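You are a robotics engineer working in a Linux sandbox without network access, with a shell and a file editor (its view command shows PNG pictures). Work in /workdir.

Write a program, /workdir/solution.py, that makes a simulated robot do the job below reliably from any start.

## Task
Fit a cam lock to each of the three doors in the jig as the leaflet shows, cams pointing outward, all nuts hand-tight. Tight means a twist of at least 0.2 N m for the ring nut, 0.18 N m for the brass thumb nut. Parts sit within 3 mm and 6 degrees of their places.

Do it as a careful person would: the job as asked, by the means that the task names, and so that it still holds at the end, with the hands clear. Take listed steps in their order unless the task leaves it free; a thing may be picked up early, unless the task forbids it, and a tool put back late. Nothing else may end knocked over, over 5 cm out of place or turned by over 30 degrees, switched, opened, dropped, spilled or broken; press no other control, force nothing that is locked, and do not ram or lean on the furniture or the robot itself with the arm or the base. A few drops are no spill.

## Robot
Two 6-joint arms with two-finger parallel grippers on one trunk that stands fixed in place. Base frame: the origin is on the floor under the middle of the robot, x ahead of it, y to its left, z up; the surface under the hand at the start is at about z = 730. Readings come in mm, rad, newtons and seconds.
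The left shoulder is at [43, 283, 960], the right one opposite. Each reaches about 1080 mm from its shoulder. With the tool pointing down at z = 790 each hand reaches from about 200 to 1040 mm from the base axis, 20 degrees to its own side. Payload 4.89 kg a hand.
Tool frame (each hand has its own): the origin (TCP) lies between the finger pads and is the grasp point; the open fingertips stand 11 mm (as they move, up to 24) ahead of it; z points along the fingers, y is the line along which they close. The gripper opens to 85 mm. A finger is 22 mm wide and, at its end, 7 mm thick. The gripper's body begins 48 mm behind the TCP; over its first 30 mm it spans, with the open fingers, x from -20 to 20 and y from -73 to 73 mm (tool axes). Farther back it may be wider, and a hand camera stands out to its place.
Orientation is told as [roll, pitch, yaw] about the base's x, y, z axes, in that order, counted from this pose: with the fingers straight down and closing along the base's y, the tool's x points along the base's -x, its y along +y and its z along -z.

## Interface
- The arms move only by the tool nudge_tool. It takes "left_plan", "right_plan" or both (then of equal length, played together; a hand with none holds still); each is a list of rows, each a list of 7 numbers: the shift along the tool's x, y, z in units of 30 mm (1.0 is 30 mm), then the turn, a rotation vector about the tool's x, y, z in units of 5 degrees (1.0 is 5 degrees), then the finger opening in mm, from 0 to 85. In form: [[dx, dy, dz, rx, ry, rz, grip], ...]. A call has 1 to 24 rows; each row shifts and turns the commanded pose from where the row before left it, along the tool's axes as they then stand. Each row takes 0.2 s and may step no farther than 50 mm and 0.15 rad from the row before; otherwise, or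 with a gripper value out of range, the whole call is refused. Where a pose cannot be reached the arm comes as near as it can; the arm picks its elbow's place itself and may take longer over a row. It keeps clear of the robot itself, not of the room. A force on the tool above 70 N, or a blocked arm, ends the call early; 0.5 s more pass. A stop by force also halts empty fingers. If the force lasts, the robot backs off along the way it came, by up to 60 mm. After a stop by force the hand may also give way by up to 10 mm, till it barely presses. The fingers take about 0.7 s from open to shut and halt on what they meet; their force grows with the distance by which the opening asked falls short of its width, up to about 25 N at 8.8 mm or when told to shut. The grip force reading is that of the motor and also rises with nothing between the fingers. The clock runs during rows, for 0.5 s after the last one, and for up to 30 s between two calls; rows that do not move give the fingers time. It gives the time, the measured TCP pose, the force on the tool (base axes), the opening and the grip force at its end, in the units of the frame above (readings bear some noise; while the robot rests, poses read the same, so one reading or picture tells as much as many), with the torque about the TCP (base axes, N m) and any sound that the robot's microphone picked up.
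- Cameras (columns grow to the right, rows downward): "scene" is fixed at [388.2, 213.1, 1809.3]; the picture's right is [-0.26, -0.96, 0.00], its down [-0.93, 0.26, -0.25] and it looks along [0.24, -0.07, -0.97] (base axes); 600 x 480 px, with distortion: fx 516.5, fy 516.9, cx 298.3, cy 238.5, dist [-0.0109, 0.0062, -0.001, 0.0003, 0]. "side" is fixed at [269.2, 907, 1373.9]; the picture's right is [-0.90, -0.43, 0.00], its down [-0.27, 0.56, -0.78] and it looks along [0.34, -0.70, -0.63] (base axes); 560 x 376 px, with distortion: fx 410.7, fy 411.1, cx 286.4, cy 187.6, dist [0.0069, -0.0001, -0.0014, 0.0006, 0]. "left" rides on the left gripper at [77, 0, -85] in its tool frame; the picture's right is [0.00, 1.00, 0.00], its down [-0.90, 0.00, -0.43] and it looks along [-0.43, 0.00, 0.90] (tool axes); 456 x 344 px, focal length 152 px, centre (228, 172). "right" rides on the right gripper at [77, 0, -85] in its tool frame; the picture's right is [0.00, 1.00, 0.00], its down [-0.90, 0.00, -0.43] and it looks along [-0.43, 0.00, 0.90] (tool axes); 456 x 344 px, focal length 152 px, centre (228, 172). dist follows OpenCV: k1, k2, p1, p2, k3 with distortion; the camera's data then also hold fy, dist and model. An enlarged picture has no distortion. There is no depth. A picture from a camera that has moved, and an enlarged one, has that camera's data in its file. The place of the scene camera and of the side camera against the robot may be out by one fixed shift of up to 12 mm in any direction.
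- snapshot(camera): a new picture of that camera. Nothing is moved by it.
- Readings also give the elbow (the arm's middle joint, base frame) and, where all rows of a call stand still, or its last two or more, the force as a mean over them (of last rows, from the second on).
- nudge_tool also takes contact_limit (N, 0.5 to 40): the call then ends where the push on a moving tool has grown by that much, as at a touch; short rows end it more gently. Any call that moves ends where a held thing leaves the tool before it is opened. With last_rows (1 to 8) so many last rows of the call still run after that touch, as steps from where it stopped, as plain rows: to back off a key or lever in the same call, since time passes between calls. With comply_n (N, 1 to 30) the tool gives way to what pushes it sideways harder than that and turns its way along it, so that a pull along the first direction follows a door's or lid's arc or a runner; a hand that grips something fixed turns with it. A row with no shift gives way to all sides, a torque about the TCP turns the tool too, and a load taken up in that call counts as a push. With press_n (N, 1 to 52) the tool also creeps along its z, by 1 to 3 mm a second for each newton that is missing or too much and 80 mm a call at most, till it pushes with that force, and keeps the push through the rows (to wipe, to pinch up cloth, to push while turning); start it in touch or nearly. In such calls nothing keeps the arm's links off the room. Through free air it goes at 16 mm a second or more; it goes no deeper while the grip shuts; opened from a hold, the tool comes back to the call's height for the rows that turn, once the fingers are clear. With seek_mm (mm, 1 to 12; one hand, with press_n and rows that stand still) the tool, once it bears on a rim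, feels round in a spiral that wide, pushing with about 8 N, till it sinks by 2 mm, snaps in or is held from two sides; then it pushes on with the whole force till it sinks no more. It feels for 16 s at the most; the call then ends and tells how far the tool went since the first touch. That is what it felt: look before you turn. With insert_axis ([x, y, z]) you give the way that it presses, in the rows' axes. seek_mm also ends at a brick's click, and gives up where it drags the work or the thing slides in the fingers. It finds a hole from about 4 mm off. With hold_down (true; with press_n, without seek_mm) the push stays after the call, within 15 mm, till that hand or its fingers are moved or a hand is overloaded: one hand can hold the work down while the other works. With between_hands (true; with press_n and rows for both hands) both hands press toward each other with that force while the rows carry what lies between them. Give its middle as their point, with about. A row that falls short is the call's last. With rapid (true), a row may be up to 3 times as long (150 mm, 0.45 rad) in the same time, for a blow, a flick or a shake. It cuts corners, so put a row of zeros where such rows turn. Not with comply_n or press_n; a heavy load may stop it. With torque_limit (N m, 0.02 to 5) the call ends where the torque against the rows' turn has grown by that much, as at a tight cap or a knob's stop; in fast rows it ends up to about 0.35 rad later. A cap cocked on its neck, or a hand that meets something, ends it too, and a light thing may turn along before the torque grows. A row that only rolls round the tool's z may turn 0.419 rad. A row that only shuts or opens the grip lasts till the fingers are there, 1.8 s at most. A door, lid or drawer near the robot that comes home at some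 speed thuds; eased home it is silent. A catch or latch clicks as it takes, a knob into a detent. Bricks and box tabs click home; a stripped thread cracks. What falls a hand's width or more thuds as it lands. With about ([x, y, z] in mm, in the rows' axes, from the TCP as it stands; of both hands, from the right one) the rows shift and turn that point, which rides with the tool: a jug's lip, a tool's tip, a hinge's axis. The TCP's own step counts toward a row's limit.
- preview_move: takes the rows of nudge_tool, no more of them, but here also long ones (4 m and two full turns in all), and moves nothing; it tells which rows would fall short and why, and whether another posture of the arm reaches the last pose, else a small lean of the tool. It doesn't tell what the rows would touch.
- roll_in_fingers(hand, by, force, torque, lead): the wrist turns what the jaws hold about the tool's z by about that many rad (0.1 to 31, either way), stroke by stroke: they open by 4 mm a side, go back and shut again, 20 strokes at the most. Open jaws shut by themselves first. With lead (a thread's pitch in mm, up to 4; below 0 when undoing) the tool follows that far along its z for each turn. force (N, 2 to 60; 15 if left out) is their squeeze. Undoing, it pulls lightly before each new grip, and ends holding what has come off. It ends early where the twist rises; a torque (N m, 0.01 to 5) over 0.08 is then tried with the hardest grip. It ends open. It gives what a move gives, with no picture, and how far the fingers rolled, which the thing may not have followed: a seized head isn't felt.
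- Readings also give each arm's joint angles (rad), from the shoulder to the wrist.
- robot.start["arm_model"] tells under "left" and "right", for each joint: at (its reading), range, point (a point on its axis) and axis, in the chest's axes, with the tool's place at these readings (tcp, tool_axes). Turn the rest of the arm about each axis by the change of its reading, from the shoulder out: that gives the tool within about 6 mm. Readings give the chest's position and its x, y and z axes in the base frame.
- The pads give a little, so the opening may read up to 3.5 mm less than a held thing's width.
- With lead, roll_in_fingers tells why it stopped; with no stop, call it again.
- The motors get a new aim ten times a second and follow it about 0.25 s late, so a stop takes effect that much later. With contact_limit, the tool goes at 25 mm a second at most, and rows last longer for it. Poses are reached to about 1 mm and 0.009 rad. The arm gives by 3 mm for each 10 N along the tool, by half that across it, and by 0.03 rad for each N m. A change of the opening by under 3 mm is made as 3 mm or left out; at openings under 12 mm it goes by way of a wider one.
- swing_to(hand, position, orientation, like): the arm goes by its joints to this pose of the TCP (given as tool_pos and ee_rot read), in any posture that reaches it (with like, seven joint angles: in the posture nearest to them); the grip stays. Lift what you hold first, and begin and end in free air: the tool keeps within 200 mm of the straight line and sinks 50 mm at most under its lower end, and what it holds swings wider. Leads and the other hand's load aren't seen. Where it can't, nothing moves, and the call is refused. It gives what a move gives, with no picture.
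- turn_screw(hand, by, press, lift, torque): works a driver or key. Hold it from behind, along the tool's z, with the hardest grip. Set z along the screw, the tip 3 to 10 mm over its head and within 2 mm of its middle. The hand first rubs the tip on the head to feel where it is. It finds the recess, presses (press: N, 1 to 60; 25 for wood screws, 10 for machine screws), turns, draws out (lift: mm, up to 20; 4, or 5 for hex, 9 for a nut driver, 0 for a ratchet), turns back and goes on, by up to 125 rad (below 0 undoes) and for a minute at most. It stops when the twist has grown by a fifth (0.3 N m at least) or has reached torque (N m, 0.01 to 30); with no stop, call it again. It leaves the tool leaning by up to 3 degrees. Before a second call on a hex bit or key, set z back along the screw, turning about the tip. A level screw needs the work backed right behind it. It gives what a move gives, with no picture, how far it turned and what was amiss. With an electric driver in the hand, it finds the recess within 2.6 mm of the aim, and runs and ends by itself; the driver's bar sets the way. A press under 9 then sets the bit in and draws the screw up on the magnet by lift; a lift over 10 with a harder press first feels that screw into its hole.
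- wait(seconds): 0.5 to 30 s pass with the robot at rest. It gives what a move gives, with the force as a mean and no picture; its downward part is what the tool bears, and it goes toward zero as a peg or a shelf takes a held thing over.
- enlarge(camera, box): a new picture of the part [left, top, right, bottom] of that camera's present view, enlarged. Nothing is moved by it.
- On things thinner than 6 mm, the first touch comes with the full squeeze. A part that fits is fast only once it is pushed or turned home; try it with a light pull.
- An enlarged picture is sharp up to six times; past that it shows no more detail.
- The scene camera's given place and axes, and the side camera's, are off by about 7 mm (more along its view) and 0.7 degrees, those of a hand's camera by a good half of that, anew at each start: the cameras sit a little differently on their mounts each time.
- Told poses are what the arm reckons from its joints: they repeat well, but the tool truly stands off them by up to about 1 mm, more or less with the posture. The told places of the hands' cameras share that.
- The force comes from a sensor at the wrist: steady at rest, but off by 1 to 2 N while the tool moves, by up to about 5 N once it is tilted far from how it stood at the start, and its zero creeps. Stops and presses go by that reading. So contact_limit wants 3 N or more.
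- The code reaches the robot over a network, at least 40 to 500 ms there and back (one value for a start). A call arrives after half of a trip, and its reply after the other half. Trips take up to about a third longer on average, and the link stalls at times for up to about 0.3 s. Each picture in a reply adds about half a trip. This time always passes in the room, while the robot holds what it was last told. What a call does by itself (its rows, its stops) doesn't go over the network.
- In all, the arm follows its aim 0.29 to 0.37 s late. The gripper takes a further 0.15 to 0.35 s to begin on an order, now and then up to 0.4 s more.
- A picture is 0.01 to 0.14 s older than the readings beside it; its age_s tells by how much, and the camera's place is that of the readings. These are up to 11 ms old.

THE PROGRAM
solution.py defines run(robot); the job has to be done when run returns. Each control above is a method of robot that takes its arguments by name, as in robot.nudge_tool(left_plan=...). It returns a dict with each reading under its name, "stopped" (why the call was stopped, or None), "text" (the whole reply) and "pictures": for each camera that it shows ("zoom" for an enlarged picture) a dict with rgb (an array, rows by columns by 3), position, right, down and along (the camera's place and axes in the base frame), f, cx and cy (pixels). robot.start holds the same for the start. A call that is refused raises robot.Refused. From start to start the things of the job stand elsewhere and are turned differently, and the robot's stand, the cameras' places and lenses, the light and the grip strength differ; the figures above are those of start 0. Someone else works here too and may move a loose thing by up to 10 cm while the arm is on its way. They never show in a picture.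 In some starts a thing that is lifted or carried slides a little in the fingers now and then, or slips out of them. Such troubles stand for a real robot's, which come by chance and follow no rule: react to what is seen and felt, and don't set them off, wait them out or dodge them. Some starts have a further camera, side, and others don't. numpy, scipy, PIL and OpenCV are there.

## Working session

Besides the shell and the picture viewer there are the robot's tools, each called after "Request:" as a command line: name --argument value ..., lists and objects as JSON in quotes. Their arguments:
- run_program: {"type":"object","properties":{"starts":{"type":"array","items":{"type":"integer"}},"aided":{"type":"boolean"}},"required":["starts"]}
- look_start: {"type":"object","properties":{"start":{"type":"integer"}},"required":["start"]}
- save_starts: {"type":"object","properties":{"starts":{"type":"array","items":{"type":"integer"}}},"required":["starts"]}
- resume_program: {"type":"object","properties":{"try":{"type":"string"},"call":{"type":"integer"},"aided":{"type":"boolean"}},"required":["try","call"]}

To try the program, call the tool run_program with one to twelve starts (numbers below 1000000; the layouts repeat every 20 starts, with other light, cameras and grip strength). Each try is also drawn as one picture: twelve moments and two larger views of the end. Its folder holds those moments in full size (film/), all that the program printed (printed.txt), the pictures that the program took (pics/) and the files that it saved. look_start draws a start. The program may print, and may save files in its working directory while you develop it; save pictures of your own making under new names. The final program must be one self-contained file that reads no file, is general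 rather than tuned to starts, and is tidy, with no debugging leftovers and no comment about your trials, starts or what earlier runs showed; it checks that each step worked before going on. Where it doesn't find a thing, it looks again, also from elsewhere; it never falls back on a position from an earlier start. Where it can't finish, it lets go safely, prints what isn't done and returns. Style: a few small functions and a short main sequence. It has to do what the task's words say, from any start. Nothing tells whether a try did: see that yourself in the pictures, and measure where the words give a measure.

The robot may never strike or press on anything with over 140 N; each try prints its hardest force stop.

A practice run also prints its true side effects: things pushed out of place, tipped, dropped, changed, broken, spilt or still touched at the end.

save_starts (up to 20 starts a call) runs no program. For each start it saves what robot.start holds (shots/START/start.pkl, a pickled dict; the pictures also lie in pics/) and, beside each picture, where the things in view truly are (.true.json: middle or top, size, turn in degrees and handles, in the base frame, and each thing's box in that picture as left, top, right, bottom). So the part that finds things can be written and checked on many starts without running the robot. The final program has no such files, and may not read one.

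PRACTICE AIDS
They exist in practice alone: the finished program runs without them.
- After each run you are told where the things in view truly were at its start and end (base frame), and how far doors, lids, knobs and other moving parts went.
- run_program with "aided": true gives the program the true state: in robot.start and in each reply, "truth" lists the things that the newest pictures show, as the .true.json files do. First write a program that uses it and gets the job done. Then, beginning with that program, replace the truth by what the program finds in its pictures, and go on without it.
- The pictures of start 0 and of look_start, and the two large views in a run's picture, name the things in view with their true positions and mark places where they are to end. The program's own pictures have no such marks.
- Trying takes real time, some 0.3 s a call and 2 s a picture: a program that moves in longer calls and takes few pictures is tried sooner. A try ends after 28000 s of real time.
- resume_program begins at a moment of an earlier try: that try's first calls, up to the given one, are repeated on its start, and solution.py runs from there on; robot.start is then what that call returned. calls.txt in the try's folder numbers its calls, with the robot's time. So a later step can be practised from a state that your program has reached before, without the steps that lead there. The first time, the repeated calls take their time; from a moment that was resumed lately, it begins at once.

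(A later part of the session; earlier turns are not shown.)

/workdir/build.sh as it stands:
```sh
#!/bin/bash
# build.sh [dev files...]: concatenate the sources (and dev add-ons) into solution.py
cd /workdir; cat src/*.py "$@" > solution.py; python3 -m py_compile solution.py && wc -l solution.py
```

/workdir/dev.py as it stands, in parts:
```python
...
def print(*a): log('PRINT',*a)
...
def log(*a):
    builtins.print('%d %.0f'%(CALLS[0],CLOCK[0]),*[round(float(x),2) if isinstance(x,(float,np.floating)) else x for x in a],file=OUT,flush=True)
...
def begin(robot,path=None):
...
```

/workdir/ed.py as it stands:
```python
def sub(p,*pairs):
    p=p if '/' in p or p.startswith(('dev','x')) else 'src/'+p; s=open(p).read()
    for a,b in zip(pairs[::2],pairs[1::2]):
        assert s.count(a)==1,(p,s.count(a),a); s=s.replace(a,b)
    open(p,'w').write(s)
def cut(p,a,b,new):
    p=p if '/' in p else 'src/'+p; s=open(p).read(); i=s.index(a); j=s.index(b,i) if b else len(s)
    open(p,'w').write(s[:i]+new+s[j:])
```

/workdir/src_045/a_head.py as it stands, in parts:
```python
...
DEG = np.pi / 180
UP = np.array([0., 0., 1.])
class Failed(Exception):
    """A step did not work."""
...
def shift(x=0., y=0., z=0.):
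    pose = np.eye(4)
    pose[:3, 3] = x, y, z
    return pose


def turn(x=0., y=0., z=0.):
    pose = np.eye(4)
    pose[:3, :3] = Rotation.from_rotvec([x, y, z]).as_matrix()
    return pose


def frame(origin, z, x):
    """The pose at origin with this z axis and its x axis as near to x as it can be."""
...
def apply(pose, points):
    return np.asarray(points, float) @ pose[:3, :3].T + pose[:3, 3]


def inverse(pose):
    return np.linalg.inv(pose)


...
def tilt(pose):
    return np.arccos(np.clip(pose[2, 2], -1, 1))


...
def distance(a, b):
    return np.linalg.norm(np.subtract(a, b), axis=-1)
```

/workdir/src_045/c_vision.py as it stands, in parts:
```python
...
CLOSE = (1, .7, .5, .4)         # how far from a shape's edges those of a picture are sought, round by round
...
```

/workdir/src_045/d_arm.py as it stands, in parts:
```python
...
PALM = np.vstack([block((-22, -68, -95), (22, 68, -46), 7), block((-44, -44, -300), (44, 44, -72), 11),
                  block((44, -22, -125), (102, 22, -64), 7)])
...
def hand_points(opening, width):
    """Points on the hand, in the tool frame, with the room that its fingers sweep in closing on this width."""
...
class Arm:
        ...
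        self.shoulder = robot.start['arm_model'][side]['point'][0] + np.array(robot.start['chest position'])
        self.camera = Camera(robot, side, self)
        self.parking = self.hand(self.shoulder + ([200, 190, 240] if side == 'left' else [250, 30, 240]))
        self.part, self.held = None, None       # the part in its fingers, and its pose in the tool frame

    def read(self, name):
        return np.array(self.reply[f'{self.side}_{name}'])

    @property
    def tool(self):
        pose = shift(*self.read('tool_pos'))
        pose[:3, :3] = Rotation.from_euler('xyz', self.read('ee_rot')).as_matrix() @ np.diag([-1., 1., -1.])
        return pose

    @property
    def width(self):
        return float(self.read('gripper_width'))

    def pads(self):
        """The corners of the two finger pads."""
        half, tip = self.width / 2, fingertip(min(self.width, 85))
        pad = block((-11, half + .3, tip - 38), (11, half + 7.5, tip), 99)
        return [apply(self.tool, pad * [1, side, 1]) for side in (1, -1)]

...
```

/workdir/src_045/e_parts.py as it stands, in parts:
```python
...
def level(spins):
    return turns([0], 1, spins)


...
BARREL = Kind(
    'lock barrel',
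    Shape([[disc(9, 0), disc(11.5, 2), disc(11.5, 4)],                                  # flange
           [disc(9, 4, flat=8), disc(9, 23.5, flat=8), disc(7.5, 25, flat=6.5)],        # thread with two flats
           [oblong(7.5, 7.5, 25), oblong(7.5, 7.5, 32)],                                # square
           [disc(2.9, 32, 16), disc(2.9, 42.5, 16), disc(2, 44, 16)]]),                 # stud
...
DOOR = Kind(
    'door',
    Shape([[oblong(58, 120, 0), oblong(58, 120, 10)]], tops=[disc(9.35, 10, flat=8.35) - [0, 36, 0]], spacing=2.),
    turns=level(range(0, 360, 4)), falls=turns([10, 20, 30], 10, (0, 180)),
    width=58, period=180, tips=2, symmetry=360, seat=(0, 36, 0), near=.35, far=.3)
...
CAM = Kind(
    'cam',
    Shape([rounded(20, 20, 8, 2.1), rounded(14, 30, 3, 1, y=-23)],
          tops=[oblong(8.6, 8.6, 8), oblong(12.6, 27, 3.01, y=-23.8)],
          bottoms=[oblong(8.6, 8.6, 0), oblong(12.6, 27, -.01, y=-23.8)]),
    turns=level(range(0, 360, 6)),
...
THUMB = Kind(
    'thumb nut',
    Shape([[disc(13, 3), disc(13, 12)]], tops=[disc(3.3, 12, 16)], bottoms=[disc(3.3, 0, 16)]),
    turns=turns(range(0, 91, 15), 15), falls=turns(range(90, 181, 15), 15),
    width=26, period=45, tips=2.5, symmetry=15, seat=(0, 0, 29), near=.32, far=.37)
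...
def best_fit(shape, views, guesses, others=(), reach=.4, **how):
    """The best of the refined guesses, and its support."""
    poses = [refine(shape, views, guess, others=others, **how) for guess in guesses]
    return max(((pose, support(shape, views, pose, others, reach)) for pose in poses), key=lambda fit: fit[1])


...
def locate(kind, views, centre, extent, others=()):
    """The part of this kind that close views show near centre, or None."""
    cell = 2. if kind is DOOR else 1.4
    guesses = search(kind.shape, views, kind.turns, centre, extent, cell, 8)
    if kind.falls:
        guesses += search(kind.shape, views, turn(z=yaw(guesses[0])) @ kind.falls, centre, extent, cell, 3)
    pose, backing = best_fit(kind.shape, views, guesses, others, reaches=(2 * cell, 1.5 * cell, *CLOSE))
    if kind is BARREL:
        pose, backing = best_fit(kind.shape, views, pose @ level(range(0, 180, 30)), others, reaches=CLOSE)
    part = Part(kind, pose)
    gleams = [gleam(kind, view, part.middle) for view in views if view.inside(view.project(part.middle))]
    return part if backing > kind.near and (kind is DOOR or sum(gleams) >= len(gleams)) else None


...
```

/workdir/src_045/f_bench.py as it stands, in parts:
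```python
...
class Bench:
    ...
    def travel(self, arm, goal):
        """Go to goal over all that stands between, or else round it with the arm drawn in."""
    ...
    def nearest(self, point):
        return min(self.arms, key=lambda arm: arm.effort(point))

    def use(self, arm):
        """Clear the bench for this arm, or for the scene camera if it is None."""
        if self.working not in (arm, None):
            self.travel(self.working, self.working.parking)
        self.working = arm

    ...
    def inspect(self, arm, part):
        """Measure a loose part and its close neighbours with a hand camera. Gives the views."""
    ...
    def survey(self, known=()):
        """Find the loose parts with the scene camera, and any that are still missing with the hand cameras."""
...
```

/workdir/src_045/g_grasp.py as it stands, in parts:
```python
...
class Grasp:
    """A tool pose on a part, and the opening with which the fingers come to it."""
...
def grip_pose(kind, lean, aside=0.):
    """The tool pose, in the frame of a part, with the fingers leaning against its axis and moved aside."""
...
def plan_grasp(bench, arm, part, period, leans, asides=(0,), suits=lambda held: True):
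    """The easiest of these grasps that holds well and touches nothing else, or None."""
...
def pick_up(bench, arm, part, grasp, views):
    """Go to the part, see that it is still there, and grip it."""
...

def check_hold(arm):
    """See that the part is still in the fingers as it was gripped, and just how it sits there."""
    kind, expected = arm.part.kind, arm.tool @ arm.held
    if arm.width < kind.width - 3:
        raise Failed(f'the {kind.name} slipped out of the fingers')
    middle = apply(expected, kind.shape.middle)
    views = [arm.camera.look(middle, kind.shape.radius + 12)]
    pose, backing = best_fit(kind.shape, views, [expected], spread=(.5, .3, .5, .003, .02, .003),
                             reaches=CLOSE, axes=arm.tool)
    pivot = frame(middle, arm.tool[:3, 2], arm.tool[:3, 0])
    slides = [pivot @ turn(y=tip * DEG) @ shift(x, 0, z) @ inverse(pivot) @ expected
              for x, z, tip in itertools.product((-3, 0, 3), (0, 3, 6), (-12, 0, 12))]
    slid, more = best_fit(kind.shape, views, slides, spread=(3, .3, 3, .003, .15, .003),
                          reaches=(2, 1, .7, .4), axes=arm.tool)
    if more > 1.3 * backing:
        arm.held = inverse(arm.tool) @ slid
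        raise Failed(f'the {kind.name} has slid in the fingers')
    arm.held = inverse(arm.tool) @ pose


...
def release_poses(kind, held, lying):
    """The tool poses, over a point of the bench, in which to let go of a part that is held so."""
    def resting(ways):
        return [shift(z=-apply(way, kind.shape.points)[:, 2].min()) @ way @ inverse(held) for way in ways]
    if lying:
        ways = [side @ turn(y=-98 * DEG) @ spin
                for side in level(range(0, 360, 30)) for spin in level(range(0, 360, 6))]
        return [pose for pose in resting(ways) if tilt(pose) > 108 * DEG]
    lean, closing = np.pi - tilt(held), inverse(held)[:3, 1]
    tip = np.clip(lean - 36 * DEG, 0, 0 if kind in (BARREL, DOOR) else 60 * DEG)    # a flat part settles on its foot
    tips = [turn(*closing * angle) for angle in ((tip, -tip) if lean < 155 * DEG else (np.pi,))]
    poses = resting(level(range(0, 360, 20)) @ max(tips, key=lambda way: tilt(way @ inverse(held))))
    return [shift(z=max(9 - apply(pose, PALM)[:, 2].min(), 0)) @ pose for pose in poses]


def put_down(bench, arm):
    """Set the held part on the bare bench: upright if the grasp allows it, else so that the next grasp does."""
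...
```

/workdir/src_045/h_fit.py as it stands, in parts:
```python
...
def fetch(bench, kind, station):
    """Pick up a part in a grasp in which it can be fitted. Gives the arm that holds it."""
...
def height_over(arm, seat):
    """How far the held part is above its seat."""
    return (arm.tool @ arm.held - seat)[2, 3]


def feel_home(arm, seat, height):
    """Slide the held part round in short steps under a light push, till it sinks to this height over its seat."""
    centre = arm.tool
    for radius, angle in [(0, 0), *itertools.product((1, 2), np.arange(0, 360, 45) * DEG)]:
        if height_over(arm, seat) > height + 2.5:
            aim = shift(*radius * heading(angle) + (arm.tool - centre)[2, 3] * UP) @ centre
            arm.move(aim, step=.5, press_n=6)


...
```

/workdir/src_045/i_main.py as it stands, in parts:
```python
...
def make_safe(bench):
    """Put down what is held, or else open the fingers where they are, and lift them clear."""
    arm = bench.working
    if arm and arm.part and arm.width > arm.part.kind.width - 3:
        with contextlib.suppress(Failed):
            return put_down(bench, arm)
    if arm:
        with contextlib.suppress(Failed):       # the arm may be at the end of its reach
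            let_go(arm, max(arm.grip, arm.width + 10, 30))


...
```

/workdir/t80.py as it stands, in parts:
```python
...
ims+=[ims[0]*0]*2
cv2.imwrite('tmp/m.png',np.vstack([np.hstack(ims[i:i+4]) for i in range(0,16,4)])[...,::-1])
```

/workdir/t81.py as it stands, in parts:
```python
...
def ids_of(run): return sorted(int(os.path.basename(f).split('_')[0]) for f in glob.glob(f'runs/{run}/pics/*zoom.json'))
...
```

```bash
cd /workdir; cat > t83.py <<'E'
# montage of the first picture at or after each id
from t81 import *
import sys
run=sys.argv[1]; I=ids_of(run); ims=[]
for n in sys.argv[2:]:
    i=next(k for k in I if k>=int(n)); im=cv2.resize(pic(run,i)['rgb'],(380,287)); cv2.putText(im,str(i),(5,20),0,.7,(255,0,0),2); ims.append(im)
while len(ims)%4: ims.append(ims[0]*0)
cv2.imwrite('tmp/m.png',np.vstack([np.hstack(ims[i:i+4]) for i in range(0,len(ims),4)])[...,::-1]); print('ok')
E
python3 t83.py 045_start236 1246 1250 1274 1278 1293 1298 1313 1340 1344 1377 1381 1390 1392 1396 1407 1411; grep -n "" runs/045_start236/calls.txt | sed -n '1178,1200p;1206,1250p' | cut -d: -f2 | tr '\n' ';'
```

```text
ok
1178 2242.3 s enlarge;1179 2245.7 s nudge_tool;1180 2246.0 s enlarge;1181 2247.6 s nudge_tool;1182 2249.1 s nudge_tool;1183 2250.6 s nudge_tool;1184 2252.1 s nudge_tool;1185 2255.1 s nudge_tool;1186 2257.0 s nudge_tool;1187 2258.7 s nudge_tool;1188 2260.6 s nudge_tool;1189 2262.1 s nudge_tool;1190 2265.1 s nudge_tool;1191 2265.4 s enlarge;1192 2267.5 s nudge_tool;1193 2267.8 s enlarge;1194 2269.6 s nudge_tool;1195 2270.0 s enlarge;1196 2276.0 s nudge_tool;1197 2276.3 s enlarge;1198 2276.9 s enlarge;1199 2277.4 s enlarge;1200 2278.0 s enlarge;1206 2288.0 s enlarge;1207 2292.4 s nudge_tool;1208 2292.7 s enlarge;1209 2294.3 s nudge_tool;1210 2295.8 s nudge_tool;1211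 2297.3 s nudge_tool;1212 2298.8 s nudge_tool;1213 2301.9 s nudge_tool;1214 2304.0 s nudge_tool;1215 2311.2 s nudge_tool;1216 2313.0 s nudge_tool;1217 2316.2 s nudge_tool;1218 2318.2 s nudge_tool;1219 2319.7 s nudge_tool;1220 2324.1 s nudge_tool;1221 2324.4 s enlarge;1222 2326.3 s nudge_tool;1223 2326.6 s enlarge;1224 2328.9 s nudge_tool;1225 2329.2 s enlarge;1226 2334.8 s nudge_tool;1227 2335.1 s enlarge;1228 2336.7 s nudge_tool;1229 2338.2 s nudge_tool;1230 2339.7 s nudge_tool;1231 2341.1 s nudge_tool;1232 2344.2 s nudge_tool;1233 2346.0 s nudge_tool;1234 2353.2 s nudge_tool;1235 2354.8 s nudge_tool;1236 2357.7 s nudge_tool;1237 2359.6 s nudge_tool;1238 2361.0 s nudge_tool;1239 2365.5 s nudge_tool;1240 2365.8 s enlarge;1241 2367.7 s nudge_tool;1242 2367.9 s enlarge;1243 2370.2 s nudge_tool;1244 2370.5 s enlarge;1245 2373.4 s nudge_tool;1246 2374.9 s nudge_tool;1247 2378.1 s nudge_tool;1248 2378.3 s enlarge;1249 2380.2 s nudge_tool;1250 2380.4 s enlarge;
```

View /workdir/tmp/m.png

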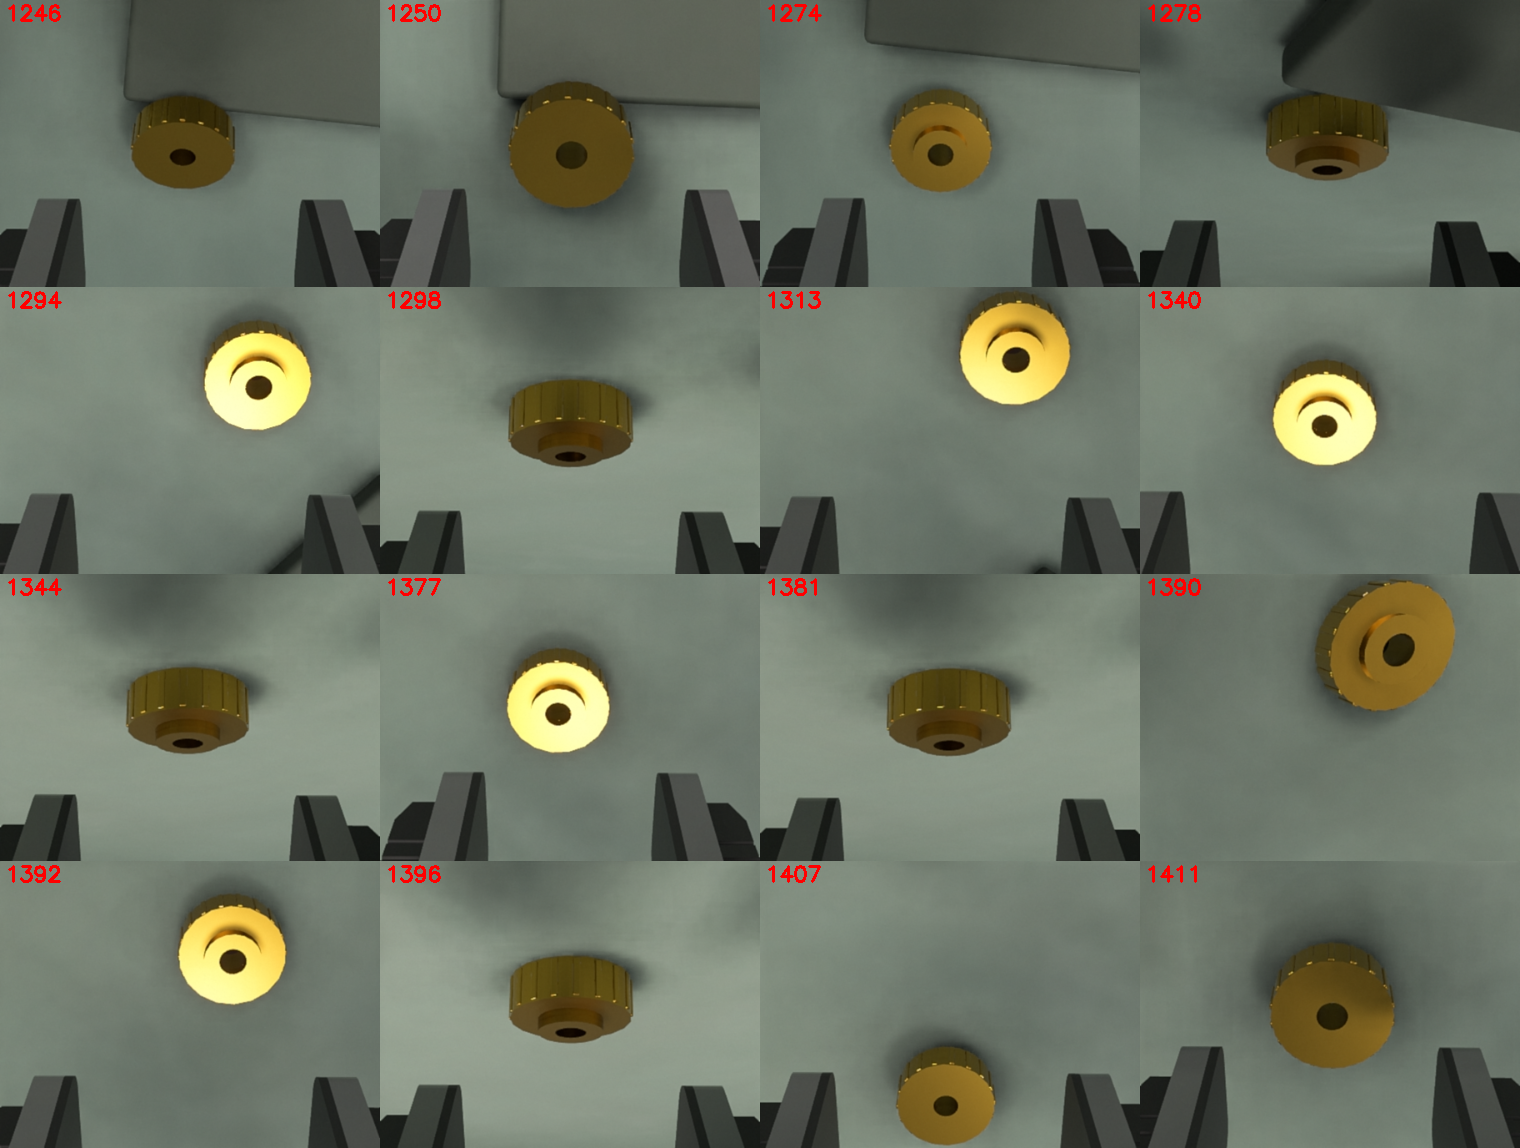

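```bash
cd /workdir; cat x8.py; grep -h "lean 1[3-8]\|lean -1[3-8]" -A3 runs/0{2,3,4}*/out.txt | grep -v "  > " | cut -c1-170 | head -70; ls runs/04[0-4]*/state* | head -30
```

```text
def run(robot):
    try:
        b=begin(robot); b.get_bearings(); rng=np.random.default_rng(int(b.jig[0,3]*10))
        arm=fetch(b,CAM,1); rail=arm.part.pose.copy(); others=[p.middle for p in b.loose if p.kind is CAM]
        for k in range(4):
            for _ in range(2000):
                spin=rng.choice([0,0,180])+rng.uniform(-25,25)
                at=rail@shift(rng.choice([-1,1])*rng.uniform(15,21),rng.uniform(-22,8),2)@turn(z=spin*DEG); goal=at@inverse(arm.held)
                low=Part(CAM,shift(z=-9)@at)
                if arm.reaches(goal) and b.relief().clearance(low.points)>-1.5 and b.relief(2).clearance(arm.body(goal,34,20))>.5: break
            else: log('no place'); break
            log('===== drop',k,apply(inverse(rail),at[:3,3]),spin)
            b.travel(arm,shift(z=20)@goal); arm.move(goal,step=3,contact_limit=4); let_go(arm,34)
            for attempt in range(6):
                try:
                    b.survey(); b.awkward=others*3; arm=fetch(b,CAM,1); b.travel(arm,shift(z=40)@arm.tool); check_hold(arm)
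                    print('fetched at attempt',attempt+1); break
                except Failed as t: print(t); make_safe(b)
            else: return
        put_down(b,arm); b.use(None)
    except Exception: log(traceback.format_exc())
523 925 plan left open 38 lean 18 slant 9 roll 29 tip [ 0.  -0.9  5.4]
528 935 picked [ 593.  -241.1  766.4] F[0.4 0.4 1.6] T[-0.04  0.1   0.02] w26.0/24
532 945 put down ring nut [ 499.7 -280.   736.3] t0.2 y39.9 | true d[ 0.3 -0.  -2.3] y100.0 t0
--
1562 2492 plan left open 38 lean 18 slant 14 roll 15 tip [-0.4  0.4  6.9]
1567 2502 picked [ 632.9 -128.4  761.9] F[0.9 0.9 1.2] T[-0.15  0.1   0.01] w24.4/21
1571 2512 put down thumb nut [ 539.2 -120.   735.9] t0.2 y0.0 | true d[-0.2 -0.   0.1] y-67.0 t0
--
1869 3095 plan right open 38 lean 18 slant 8 roll 61 tip [ 0.  -0.9  5.4]
1877 3114 picked [ 674.9 -342.5  762.6] F[-0.6  0.   0. ] T[-0.04 -0.07  0.01] w26.0/42
1881 3126 put down ring nut [ 439.8 -300.4  734.6] t0.2 y40.0 | true d[ 0.2 -0.6 -0.6] y-20.0 t0
--
517 805 plan left open 32 lean 144 slant 37 roll -27 tip [0.  4.7 1. ]
525 821 picked [649.3 -17.  771.4] F[-0.9 -1.3  1. ] T[ 0.16 -0.06  0.14] w19.9/29
530 838 put down cam [458.  -61.9 788.8] t60.1 y-40.3 | true d[ -3.  -16.1 -54.8] y145.0 t180
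--
517 806 plan left open 32 lean 138 slant 43 roll -26 tip [ 0.   4.7 -0.6]
524 819 picked [648.1 -16.9 771.4] F[-0.7 -1.7  1.3] T[0.21 0.08 0.2 ] w19.9/28
529 836 put down cam [457.5 -62.8 733.8] t60.2 y-40.2 | true d[-12.5 -25.2   0.2] y135.0 t180
535 846 locate cam NONE [0.26]
--
517 806 plan left open 32 lean 138 slant 43 roll -26 tip [ 0.   4.7 -0.6]
525 821 picked [648.3 -16.7 770.9] F[-0.7 -1.7  1. ] T[0.22 0.02 0.21] w19.9/28
530 838 put down cam [458.4 -62.8 733.8] t60.2 y-40.0 | true d[  1.6 -21.2   0.2] y132.0 t180
536 848 locate cam [460.4 -84.1 733.7] t176.6 y132.1 | true d[-0.4  0.1  0.3] y132.0 t180 [0.49]
--
536 848 plan left open 32 lean 138 slant 43 roll -99 tip [ 0.   3.3 -2.1]
544 864 picked [460.5 -83.3 757.8] F[ 0.  -2.  -0.1] T[0.26 0.   0.2 ] w19.9/29
549 880 put down cam [458.  -82.8 733.8] t60.2 y-40.1 | true d[ -8.  -18.2   0.2] y-37.0 t0
555 889 locate cam [ 450.3 -100.6  734. ] t2.2 y-36.9 | true d[-0.3 -0.4  0. ] y-37.0 t0 [0.53]
--
561 896 plan left open 38 lean 138 slant 43 roll 2 tip [-4.6 -2.7  2.1]
569 911 picked [500.7   0.9 765.2] F[-0.9 -1.1  1.6] T[0.2  0.04 0.17] w24.4/29
574 927 put down thumb nut [482.8 -16.  735.8] t60.0 y-178.9 | true d[-15.8 -13.    0.2] y149.0 t180
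580 937 locate thumb nut [467.7 -29.  736. ] t180.0 y1.2 | true d[-0.7  0.  -0. ] y149.0 t180 [0.67]
--
580 937 plan left open 38 lean 138 slant 42 roll -7 tip [4.6 2.7 2.1]
588 952 picked [458.2 -23.8 757.7] F[-0.7 -1.7  2.2] T[0.25 0.1  0.16] w26.5/29
593 968 put down thumb nut [461.7 -15.2 735.8] t59.8 y21.0 | true d[  6.3 -23.8   0.2] y-32.0 t0
599 977 locate thumb nut [468.2 -39.1 736. ] t0.2 y-7.0 | true d[-0.2  0.1  0. ] y-32.0 t0 [0.7]
--
605 983 plan left open 38 lean 138 slant 43 roll 18 tip [-0.  -5.4 -0.4]
610 994 picked [569.8  16.5 765.5] F[-0.7 -0.9  1.9] T[0.23 0.05 0.14] w26.0/29
615 1012 put down ring nut [482.7  43.4 734.3] t59.8 y140.1 | true d[ 0.3 -0.4 35.7] y2.0 t120
622 1023 locate ring nut [473.   33.2 734.9] t0.5 y10.9 | true d[10.   9.8 35.1] y2.0 t120 [0.75]
--
191 328 plan left open 65 lean 18 slant 32 roll -31 tip [0.  3.8 9.5]
199 344 picked [709.8 392.9 769.2] F[-1.4 -0.4  0.4] T[ 0.08 -0.19 -0.03] w58.0/27
203 354 put down door [480.3 300.5 734.6] t0.2 y-60.0 | true d[-0.3 -0.5  1.4] y-60.0 t0
--
835 1575 plan right open 38 lean 138 slant 24 roll -165 tip [4.6 2.7 2.1]
840 1588 picked [658.8 -98.4 770.9] F[ 1.3  0.8 -0.4] T[-0.07  0.22  0.06] w24.8/27
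845 1603 put down thumb nut [ 574.8 -239.8  735.6] t60.2 y121.0 | true d[ 3.2 -0.2  6.4] y79.0 t90
851 1611 locate thumb nut [ 578.2 -240.1  742.4] t90.8 y79.6 | true d[-0.2  0.1 -0.4] y79.0 t90 [0.55]
--
572 964 plan right open 38 lean 18 slant 8 roll 62 tip [ 0.  -0.9  5.4]
579 980 picked [ 676.1 -341.8  763. ] F[-0.4 -0.2  0.5] T[-0.02 -0.07  0.02] w25.8/29
583 990 put down ring nut [ 440.2 -300.5  734.3] t0.0 y40.2 | true d[-1.2  0.5 -0.3] y-20.0 t0
--
1016 2287 plan right open 38 lean 138 slant 42 roll 29 tip [5.2 1.4 2.1]
1024 2306 picked [808.6 -59.7 758.2] F[-0.6  0.6  1.3] T[-0.02 -0.19  0.01] w25.0/34
1029 2322 put down thumb nut [698.  -14.9 735.7] t60.3 y86.5 | true d[ 27.  -16.1   0.3] y-132.0 t0
--
528 892 plan right open 38 lean 18 slant 18 roll -35 tip [0.5 0.3 6.4]
532 902 picked [719.2  32.4 765.1] F[ 0.4 -0.8 -0.2] T[0.13 0.04 0.  ] w26.0/29
536 912 put down ring nut [540.1  80.2 734.2] t0.1 y-0.1 | true d[-0.1 -0.2 -0.2] y60.0 t0
--
847 1566 plan right open 38 lean 138 slant 43 roll 5 tip [ 5.2 -1.4  2.1]
852 1576 picked [622.7 -72.3 766.2] F[-0.6  1.9 -0.9] T[-0.17 -0.16 -0.22] w24.4/36
857 1591 put down thumb nut [475.9 -82.5 736.1] t60.2 y-126.4 | true d[29.1 67.5 -0.1] y-13.0 t180
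runs/041_start230/state_104.pkl
runs/041_start230/state_136.pkl
runs/041_start230/state_198.pkl
runs/041_start230/state_262.pkl
runs/041_start230/state_296.pkl
runs/041_start230/state_328.pkl
runs/041_start230/state_363.pkl
```

```bash
cd /workdir; python3 t83.py 045_start242 169 173 182 184 186 217 219 221 285 291 300 313; sed -n '153,192p' runs/045_start242/calls.txt | tr '\n' ';'
```

```text
ok
153 236.5 s enlarge;154 238.6 s nudge_tool;155 238.7 s enlarge;156 240.4 s nudge_tool;157 240.5 s enlarge;158 242.3 s nudge_tool;159 243.6 s nudge_tool;160 245.1 s nudge_tool;161 246.4 s nudge_tool;162 251.5 s nudge_tool;163 252.8 s nudge_tool;164 254.3 s nudge_tool;165 255.8 s nudge_tool;166 257.6 s nudge_tool;167 259.3 s nudge_tool;168 261.3 s nudge_tool;169 263.2 s nudge_tool;170 264.7 s nudge_tool;171 266.4 s nudge_tool;172 268.6 s nudge_tool;173 270.7 s nudge_tool;174 273.0 s nudge_tool;175 275.0 s nudge_tool;176 277.3 s nudge_tool;177 279.4 s nudge_tool;178 281.8 s nudge_tool;179 283.9 s nudge_tool;180 285.4 s nudge_tool;181 287.1 s nudge_tool;182 288.4 s nudge_tool;183 290.1 s nudge_tool;184 290.2 s enlarge;185 291.8 s nudge_tool;186 292.0 s enlarge;187 293.6 s nudge_tool;188 293.7 s enlarge;189 298.6 s nudge_tool;190 298.8 s enlarge;191 299.0 s enlarge;192 299.3 s enlarge;
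```

View /workdir/tmp/m.png

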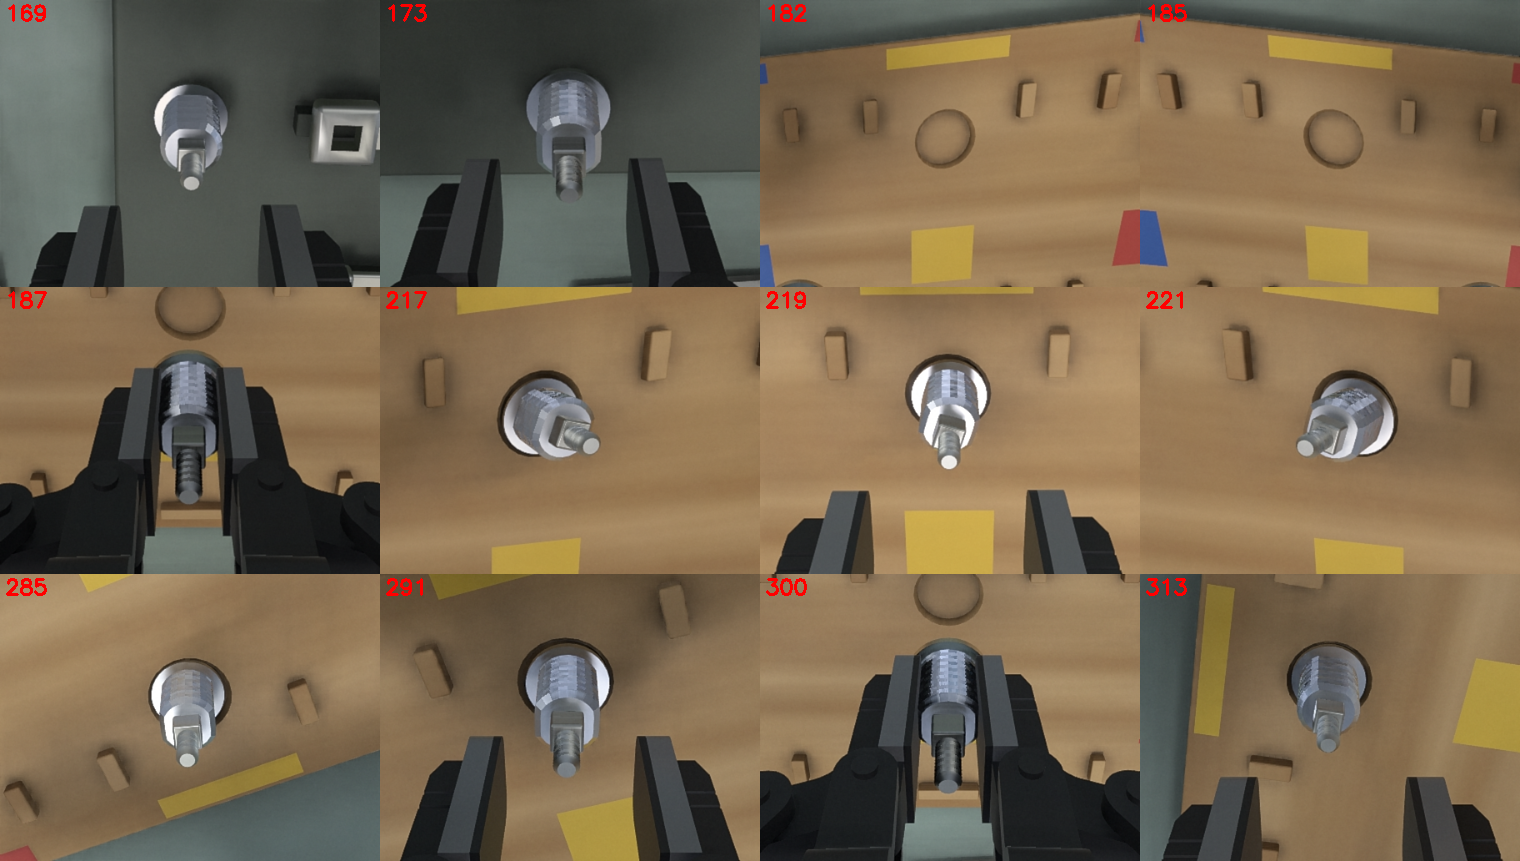

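```bash
cd /workdir; cat > e51.py <<'E'
from ed import *
sub('src/e_parts.py',
"""    if kind is BARREL:
        pose, backing = best_fit(kind.shape, views, pose @ level(range(0, 180, 30)), others, reaches=CLOSE)
""","""    if kind is BARREL:
        if tilt(pose) < 12 * DEG:       # it may well stand quite upright
            upright = frame(apply(pose, kind.shape.middle), UP, pose[:3, 0]) @ shift(*-kind.shape.middle)
            pose, _ = best_fit(kind.shape, views, [pose, upright], others)
        pose, backing = best_fit(kind.shape, views, pose @ level(range(0, 180, 30)), others, reaches=CLOSE)
""")
sub('src/g_grasp.py',
'''def check_hold(arm):
    """See that the part is still in the fingers as it was gripped, and just how it sits there."""
    kind, expected = arm.part.kind, arm.tool @ arm.held
    if arm.width < kind.width - 3:
        raise Failed(f'the {kind.name} slipped out of the fingers')
    middle''','''def check_grip(arm):
    """See that the fingers have not shut on nothing."""
    if not arm.holding:
        raise Failed(f'the {arm.part.kind.name} slipped out of the fingers')


def check_hold(arm):
    """See that the part is still in the fingers as it was gripped, and just how it sits there."""
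    check_grip(arm)
    kind, expected = arm.part.kind, arm.tool @ arm.held
    middle''',
"""    tip = np.clip(lean - 36 * DEG, 0, 0 if kind in (BARREL, DOOR) else 60 * DEG)    # a flat part settles on its foot
""","""    # A small flat part is set on its edge, from where it settles on its foot or, if it was overturned, on its side.
    tip = 0. if kind in (BARREL, DOOR) else max(np.clip(lean - 36 * DEG, 0, 60 * DEG), lean - 64 * DEG)
""")
sub('src/d_arm.py',
"""    def pads(self):""","""    @property
    def holding(self):
        return self.part is not None and self.width > self.part.kind.width - 3

    def pads(self):""")
sub('src/h_fit.py',
"""        if height_over(arm, seat) > height + 2.5:
            aim""","""        check_grip(arm)
        if height_over(arm, seat) > height + 2.5:
            aim""")
sub('src/i_main.py',"    if arm and arm.part and arm.width > arm.part.kind.width - 3:","    if arm and arm.holding:")
E
python3 e51.py; awk 'length>120' src/*.py; cat > t84.py <<'E'
from vt import *
for kind in (THUMB,CAM):
  for lean in (114,138,144):
    for aside in (0,4,7):
      for sgn in (1,):
        held=inverse(grip_pose(kind,lean*sgn,aside)); P=release_poses(kind,held,False)[0]
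        print(kind.name,lean,aside,'tool slant %.0f'%(180-tilt(P)/DEG),'part tilt %.0f'%(tilt(P@held)/DEG),'gap %.1f'%apply(P@held,kind.shape.points)[:,2].min(),'palm %.1f'%apply(P,PALM)[:,2].min(),'finger %.1f'%apply(P,hand_points(kind.width+14,kind.width))[:,2].min())
E
python3 t84.py; OMP_NUM_THREADS=1 python3 t81.py
```

```text
thumb nut 114 0 tool slant 54 part tilt 60 gap 0.0 palm 34.4 finger 4.7
thumb nut 114 4 tool slant 54 part tilt 60 gap 0.0 palm 37.7 finger 7.9
thumb nut 114 7 tool slant 54 part tilt 60 gap -0.0 palm 40.1 finger 10.4
thumb nut 138 0 tool slant 64 part tilt 74 gap 0.0 palm 9.6 finger -2.8
thumb nut 138 4 tool slant 64 part tilt 74 gap -0.0 palm 13.2 finger 0.8
thumb nut 138 7 tool slant 64 part tilt 74 gap 0.0 palm 15.9 finger 3.5
thumb nut 144 0 tool slant 64 part tilt 80 gap -0.0 palm 10.7 finger -1.8
thumb nut 144 4 tool slant 64 part tilt 80 gap -0.0 palm 14.3 finger 1.8
thumb nut 144 7 tool slant 64 part tilt 80 gap -0.0 palm 16.9 finger 4.5
cam 114 0 tool slant 54 part tilt 60 gap 0.0 palm 31.8 finger 1.8
cam 114 4 tool slant 54 part tilt 60 gap 0.0 palm 35.0 finger 5.1
cam 114 7 tool slant 54 part tilt 60 gap -0.0 palm 37.4 finger 7.5
cam 138 0 tool slant 64 part tilt 74 gap 2.4 palm 9.0 finger -3.6
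cam 138 4 tool slant 64 part tilt 74 gap 0.0 palm 10.2 finger -2.4
cam 138 7 tool slant 64 part tilt 74 gap 0.0 palm 12.9 finger 0.3
cam 144 0 tool slant 64 part tilt 80 gap 1.4 palm 9.0 finger -3.6
cam 144 4 tool slant 64 part tilt 80 gap -0.0 palm 11.2 finger -1.3
cam 144 7 tool slant 64 part tilt 80 gap 0.0 palm 13.9 finger 1.4
11 [-0.54  0.18  1.27 -0.    0.   -0.01 -0.45  0.48 -0.35 -0.  ] [717.48 210.45 749.65] 0.689184917096021
11 [ 2.65  1.3   3.23  0.   -0.   -0.01 -0.13  0.44  0.25 -0.  ] [717.44 210.13 750.25] 0.6370626679821761
115 [ 0.7 -0.2  0.8] t0.2 y0.4 0.46 | from seat [ 0.7 -0.2  0.8] t0.2 y0.4 0.46
174 [-0.   0.3  0.9] t0.1 y-0.6 0.5 | from seat [-0.   0.3  0.9] t0.1 y-0.6 0.5
183 [-0.1  0.4  0.6] t0.1 y-0.9 0.49 | from seat [-0.1  0.4  0.6] t0.1 y-0.9 0.49
192 [-0.3  0.5  0.9] t0.1 y-0.3 0.51 | from seat [-0.3  0.5  0.9] t0.1 y-0.3 0.51
267 [-0.8  0.3 -0.1] t0.1 y1.2 0.51 | from seat [-0.8  0.3 -0.1] t0.1 y1.2 0.51
275 [-0.8  0.2 -0.1] t0.1 y0.6 0.51 | from seat [-0.8  0.2 -0.1] t0.1 y0.6 0.51
284 [-0.9  0.2  0.1] t0.2 y0.8 0.51 | from seat [-0.9  0.2  0.1] t0.2 y0.7 0.51
292 [-0.8  0.3 -0. ] t0.1 y0.8 0.52 | from seat [-0.8  0.3 -0. ] t0.1 y0.8 0.52
309 [-0.4  0.3  0.7] t0.0 y0.9 0.51 | from seat [-0.4  0.3  0.7] t0.0 y0.9 0.51
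336 [0.6 0.6 0.5] t0.1 y0.9 0.5 | from seat [0.6 0.6 0.5] t0.1 y0.9 0.5
```

```bash
cd /workdir; cat > x12.py <<'E'
def overturn(b,part):
    """stand the part on its head by the program's own moves, on a mirrored model"""
    kind=part.kind; M=shift(z=15)@turn(x=np.pi) if kind is THUMB else shift(z=8)@turn(y=np.pi)
    for _ in range(5):
        arm=b.nearest(part.middle); views=b.inspect(arm,part)
        if tilt(part.pose)>160*DEG: return True
        real=part.pose; part.pose=real@M
        for leans in (range(-30,67,6),[138],[144]):
            g=plan_grasp(b,arm,part,15 if kind is THUMB else kind.period,leans,(0,4,7))
            if g: break
        if not g: part.pose=real; return False
        part.pose=real; pick_up(b,arm,part,Grasp(M@g.tool,g.opening),views); arm.held=arm.held@M; put_down(b,arm); part.pose=part.pose@inverse(M)
def run(robot):
    try:
        b=begin(robot,'/workdir/runs/041_start230/state_363.pkl'); b.survey()
        for kind,st in [(THUMB,1),(THUMB,2),(CAM,1),(CAM,2),(THUMB,0)]:
            log('===== overturn',kind.name,st); b.awkward=[]
            try:
                arm=fetch(b,kind,st); put_down(b,arm); part=b.loose[-1]
                if not overturn(b,part): log('not overturned'); continue
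            except Failed as t: print(t); make_safe(b); b.survey(); continue
            log('===== right it'); b.awkward=[p.middle for p in b.loose if p.kind is kind and p is not part]*5
            for attempt in range(3):
                try:
                    arm=fetch(b,kind,st); b.travel(arm,shift(z=40)@arm.tool); check_hold(arm)
                    print('fetched at attempt',attempt+1); put_down(b,arm); break
                except Failed as t: print(t); make_safe(b); b.survey()
        b.use(None)
    except Exception: log(traceback.format_exc())
E
./build.sh dev.py x12.py
```

```text
1787 solution.py
```

Request:
resume_program --try "041_start230" --call 363 --aided true

```text
start 230: the program ran to its end; ended at 1180 s after 343 calls; force stops 0; side effects: none; picture: runs/046_start230/film.png
truly, at the start (base frame, mm): door jig middle [717.0, 60.0, 742.0], turned -90.0 degrees; lock barrel middle [754.0, -102.0, 751.0], turned -105.0 degrees; red pigeonhole door middle [738.0, 394.0, 752.0], turned -86.0 degrees; lock cam middle [746.0, -168.0, 749.0], turned -90.0 degrees; lock barrel middle [812.0, -199.0, 760.0], turned 82.0 degrees; yellow pigeonhole door middle [744.0, 306.0, 752.0], turned -86.0 degrees; lock cam middle [746.0, -230.0, 749.0], turned -90.0 degrees; lock barrel middle [834.0, -93.0, 739.0], turned 172.0 degrees; blue pigeonhole door middle [731.0, 482.0, 752.0], turned -86.0 degrees; lock cam middle [746.0, -292.0, 749.0], turned -90.0 degrees; ring nut middle [687.0, -149.0, 742.0], turned 35.0 degrees; brass thumb nut middle [603.0, -179.0, 744.0], turned 126.0 degrees; ring nut middle [687.0, -222.0, 742.0], turned -178.0 degrees; brass thumb nut middle [638.0, -238.0, 744.0], turned -49.0 degrees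; ring nut middle [799.0, -335.0, 741.0], turned -7.0 degrees; brass thumb nut middle [650.0, -335.0, 741.0], turned 122.0 degrees
truly, at the end (base frame, mm): door jig middle [717.0, 60.0, 742.0], turned -90.0 degrees; lock barrel middle [681.0, 60.0, 768.0], turned 90.0 degrees; red pigeonhole door middle [717.0, 160.0, 756.0], turned -90.0 degrees; lock cam middle [746.0, -168.0, 749.0], turned -90.0 degrees; lock barrel middle [681.0, 160.0, 768.0], turned 91.0 degrees; yellow pigeonhole door middle [717.0, 60.0, 756.0], turned -90.0 degrees; lock cam middle [746.0, -230.0, 749.0], turned -90.0 degrees; lock barrel middle [680.0, -40.0, 768.0], turned 90.0 degrees; blue pigeonhole door middle [716.0, -41.0, 756.0], turned -90.0 degrees; lock cam middle [526.0, -263.0, 734.0], turned -80.0 degrees; ring nut middle [687.0, -149.0, 742.0], turned 35.0 degrees; brass thumb nut middle [473.0, -177.0, 742.0], turned 43.0 degrees; ring nut middle [687.0, -222.0, 742.0], turned -178.0 degrees; brass thumb nut middle [540.0, -180.0, 736.0], turned 3.0 degrees; ring nut middle [799.0, -335.0, 740.0], turned -7.0 degrees; brass thumb nut middle [650.0, -335.0, 741.0], turned 122.0 degrees
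```

```bash
cd /workdir; grep -v "  > " runs/046_start230/out.txt | grep -v "picked\|plan .* None" | cut -c1-150 | tail -120
```

```text
371 586 survey 9 missing [] bad []
371 586 ===== overturn thumb nut 1
377 601 locate thumb nut [ 603.6 -178.8  744. ] t0.3 y1.2 | true d[-0.6 -0.2 -0. ] y126.0 t0 [0.64]
377 601 plan right open 38 lean 0 slant 0 roll 10 tip [0.  0.  2.5]
386 620 put down thumb nut [ 539.9 -179.9  736. ] t0.2 y0.0 | true d[-0.9 -0.1 -0. ] y125.0 t0
392 626 locate thumb nut [ 539.5 -180.1  735.9] t0.4 y-2.0 | true d[-0.5  0.1  0.1] y125.0 t0 [0.67]
392 626 plan right open 38 lean 138 slant 42 roll -1 tip [ 5.2 -1.4  2.1]
400 648 put down thumb nut [ 513.8 -180.9  736.1] t74.0 y-130.7 | true d[-6.8 -0.1  5.9] y92.0 t90
406 656 locate thumb nut [ 507.9 -180.5  742.1] t90.2 y-88.3 | true d[-0.9 -0.5 -0.1] y92.0 t90 [0.52]
406 656 plan right open 38 lean 66 slant 24 roll 13 tip [-0.  -2.7 12.5]
418 681 put down thumb nut [ 497.  -180.6  736.1] t30.0 y-80.0 | true d[ 0.  -0.4 -0.1] y79.0 t180
424 688 locate thumb nut [ 497.8 -180.8  736.2] t179.8 y1.3 | true d[-0.8 -0.2 -0.2] y79.0 t180 [0.65]
424 688 ===== right it
430 694 locate thumb nut [ 497.9 -180.6  735.9] t179.6 y-154.6 | true d[-0.9 -0.4  0.1] y79.0 t180 [0.66]
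430 694 plan right open 38 lean 138 slant 42 roll 21 tip [-4.6 -2.7  2.1]
440 720 put down thumb nut [ 474.8 -179.9  736.1] t74.0 y-54.4 | true d[-2.8  0.9  5.9] y97.0 t90
446 727 locate thumb nut [ 472.6 -178.8  742.6] t90.3 y-88.9 | true d[-0.6 -0.2 -0.6] y97.0 t90 [0.62]
446 727 plan right open 38 lean 66 slant 27 roll 11 tip [-1.8 -0.5 13. ]
456 750 put down thumb nut [ 456.9 -181.4  736.1] t30.0 y-2.1 | true d[ 2.1  1.4 -0.1] y120.0 t0
462 756 locate thumb nut [ 460.1 -180.5  736. ] t0.3 y4.8 | true d[-1.1  0.5  0. ] y120.0 t0 [0.66]
462 756 plan right open 38 lean 0 slant 0 roll 10 tip [0.  0.  2.5]
471 771 hold [-0.25 -0.28 -0.15] [-0.01  0.09 -0.  ] [0.64, 0.65] w 24.4
471 771 PRINT fetched at attempt 1
475 780 put down thumb nut [ 461.  -179.4  736.1] t0.2 y-0.1 | true d[-1.  -0.6 -0.1] y113.0 t0
475 780 ===== overturn thumb nut 2
481 786 locate thumb nut [ 460.9 -179.4  735.9] t0.5 y-2.3 | true d[-0.9 -0.6  0.1] y113.0 t0 [0.65]
481 786 plan right open 38 lean 0 slant 1 roll 17 tip [0.  0.  2.5]
493 810 put down thumb nut [ 460.  -179.9  735.9] t0.3 y-0.2 | true d[-1.  -0.1  0.1] y112.0 t0
499 816 locate thumb nut [ 460.  -180.1  736.1] t0.1 y3.3 | true d[-1.   0.1 -0.1] y112.0 t0 [0.65]
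499 816 plan right open 38 lean 138 slant 42 roll 52 tip [4.6 2.7 2.1]
507 838 put down thumb nut [ 454.8 -180.7  736.1] t74.1 y125.5 | true d[-4.8 -3.3  5.9] y100.0 t90
513 847 locate thumb nut [ 450.6 -184.5  742.2] t89.9 y-80.4 | true d[-0.6  0.5 -0.2] y100.0 t90 [0.6]
513 847 plan right open 38 lean 138 slant 48 roll 6 tip [-0.  -0.2  6.8]
524 871 put down thumb nut [ 474.1 -180.7  736.1] t73.8 y-79.8 | true d[-7.1 -0.3  5.9] y99.0 t90
530 878 locate thumb nut [ 467.4 -181.   742.2] t89.9 y-77.5 | true d[-0.4  0.  -0.2] y99.0 t90 [0.58]
530 878 plan right open 33 lean 66 slant 29 roll 10 tip [-0.  -0.  13.8]
539 895 PRINT the fingers did not close on the thumb nut
556 902 survey 9 missing [] bad []
556 902 ===== overturn cam 1
562 919 locate cam [ 746.6 -291.9  749. ] t1.9 y-90.5 | true d[-0.6 -0.1 -0. ] y-90.0 t0 [0.55]
562 919 plan right open 32 lean 0 slant 2 roll 1 tip [0.  0.  0.5]
573 942 put down cam [ 526.2 -263.1  734.1] t0.1 y-79.9 | true d[-0.2 -0.9 -0.1] y-80.0 t0
579 948 locate cam [ 526.6 -263.6  733.3] t2.7 y-80.7 | true d[-0.6 -0.4  0.7] y-80.0 t0 [0.47]
579 948 not overturned
579 948 ===== overturn cam 2
585 954 locate cam [ 526.5 -263.5  733.4] t2.7 y-80.7 | true d[-0.5 -0.5  0.6] y-80.0 t0 [0.46]
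585 954 plan right open 32 lean 0 slant 3 roll -5 tip [0.  0.  2.5]
593 972 put down cam [ 526.3 -263.   734. ] t0.3 y-79.8 | true d[-0.3 -0.   0. ] y-80.0 t0
599 978 locate cam [ 526.3 -263.2  733.8] t2.9 y-80.8 | true d[-0.3  0.2  0.2] y-80.0 t0 [0.46]
599 978 not overturned
599 978 ===== overturn thumb nut 0
605 984 locate thumb nut [ 638.7 -238.   744. ] t1.2 y-2.4 | true d[-0.7 -0.  -0. ] y-49.0 t0 [0.63]
605 984 locate ring nut [ 687.6 -221.9  742.7] t0.7 y2.1 | true d[-0.6 -0.1 -0.7] y-178.0 t0 [0.59]
605 984 plan right open 38 lean 0 slant 1 roll 7 tip [0.  0.  2.5]
614 1004 put down thumb nut [ 540.3 -200.4  736. ] t0.2 y0.1 | true d[-1.3 -0.6  0. ] y-47.0 t0
620 1010 locate thumb nut [ 540.1 -200.6  735.8] t0.6 y-2.9 | true d[-1.1 -0.4  0.2] y-47.0 t0 [0.62]
620 1010 plan right open 38 lean 138 slant 42 roll 15 tip [ 5.4 -0.   2.1]
633 1039 put down thumb nut [ 541.1 -166.6  736.1] t73.7 y-80.2 | true d[ 4.9 -4.4  5.9] y6.0 t90
639 1048 locate thumb nut [ 546.7 -170.8  742.2] t89.9 y5.6 | true d[-0.7 -0.2 -0.2] y6.0 t90 [0.58]
639 1048 plan right open 38 lean 66 slant 25 roll -96 tip [-0.  -2.7 12.5]
648 1072 put down thumb nut [ 537.6 -180.8  736.1] t30.1 y-80.1 | true d[-1.6 -0.2  4.9] y-149.0 t151
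654 1079 locate thumb nut [ 539.3 -179.8  736. ] t179.6 y1.9 | true d[-3.3 -1.2  5. ] y-149.0 t151 [0.64]
654 1079 ===== right it
660 1086 locate thumb nut [ 539.4 -179.8  736. ] t179.8 y49.9 | true d[-3.4 -1.2  5. ] y-149.0 t151 [0.64]
660 1086 plan right open 38 lean 138 slant 42 roll 8 tip [3.8 3.8 2.1]
670 1110 put down thumb nut [ 541.3 -165.4  736.1] t73.8 y-149.6 | true d[ 0.7 -1.6  5.9] y15.0 t90
676 1119 locate thumb nut [ 542.4 -166.8  742.1] t90.1 y14.7 | true d[-0.4 -0.2 -0.1] y15.0 t90 [0.61]
676 1119 plan right open 38 lean 66 slant 24 roll -105 tip [ 0.7 -2.6 12.5]
688 1147 put down thumb nut [ 537.1 -181.   736.1] t29.7 y-78.1 | true d[ 2.9  2.  -0.1] y2.0 t0
694 1155 locate thumb nut [ 541.  -179.4  736. ] t0.3 y-0.2 | true d[-1.   0.4  0. ] y2.0 t0 [0.65]
694 1155 plan right open 38 lean 0 slant 0 roll 12 tip [0.  0.  2.5]
701 1166 hold [-0.1  -0.28 -0.01] [-0.    0.16  0.  ] [0.64, 0.64] w 26.4
701 1166 PRINT fetched at attempt 1
705 1176 put down thumb nut [ 540.1 -179.8  735.8] t0.2 y-0.1 | true d[-0.1 -0.2  0.2] y3.0 t0
```

```bash
cd /workdir; python3 - <<'E'
from ed import *
sub('x12.py',"for kind,st in [(THUMB,1),(THUMB,2),(CAM,1),(CAM,2),(THUMB,0)]:","for kind,st,part in [(CAM,k,p) for k,p in enumerate(p for p in b.loose if p.kind is CAM)]:",
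"                arm=fetch(b,kind,st); put_down(b,arm); part=b.loose[-1]\n","                part=min(b.loose,key=lambda p:distance(p.middle,part.middle))\n",
"(range(-30,67,6),[138],[144])","(range(-30,67,6),[138],[144],[-138],[-144])")
E
./build.sh dev.py x12.py
```

```text
1787 solution.py
```

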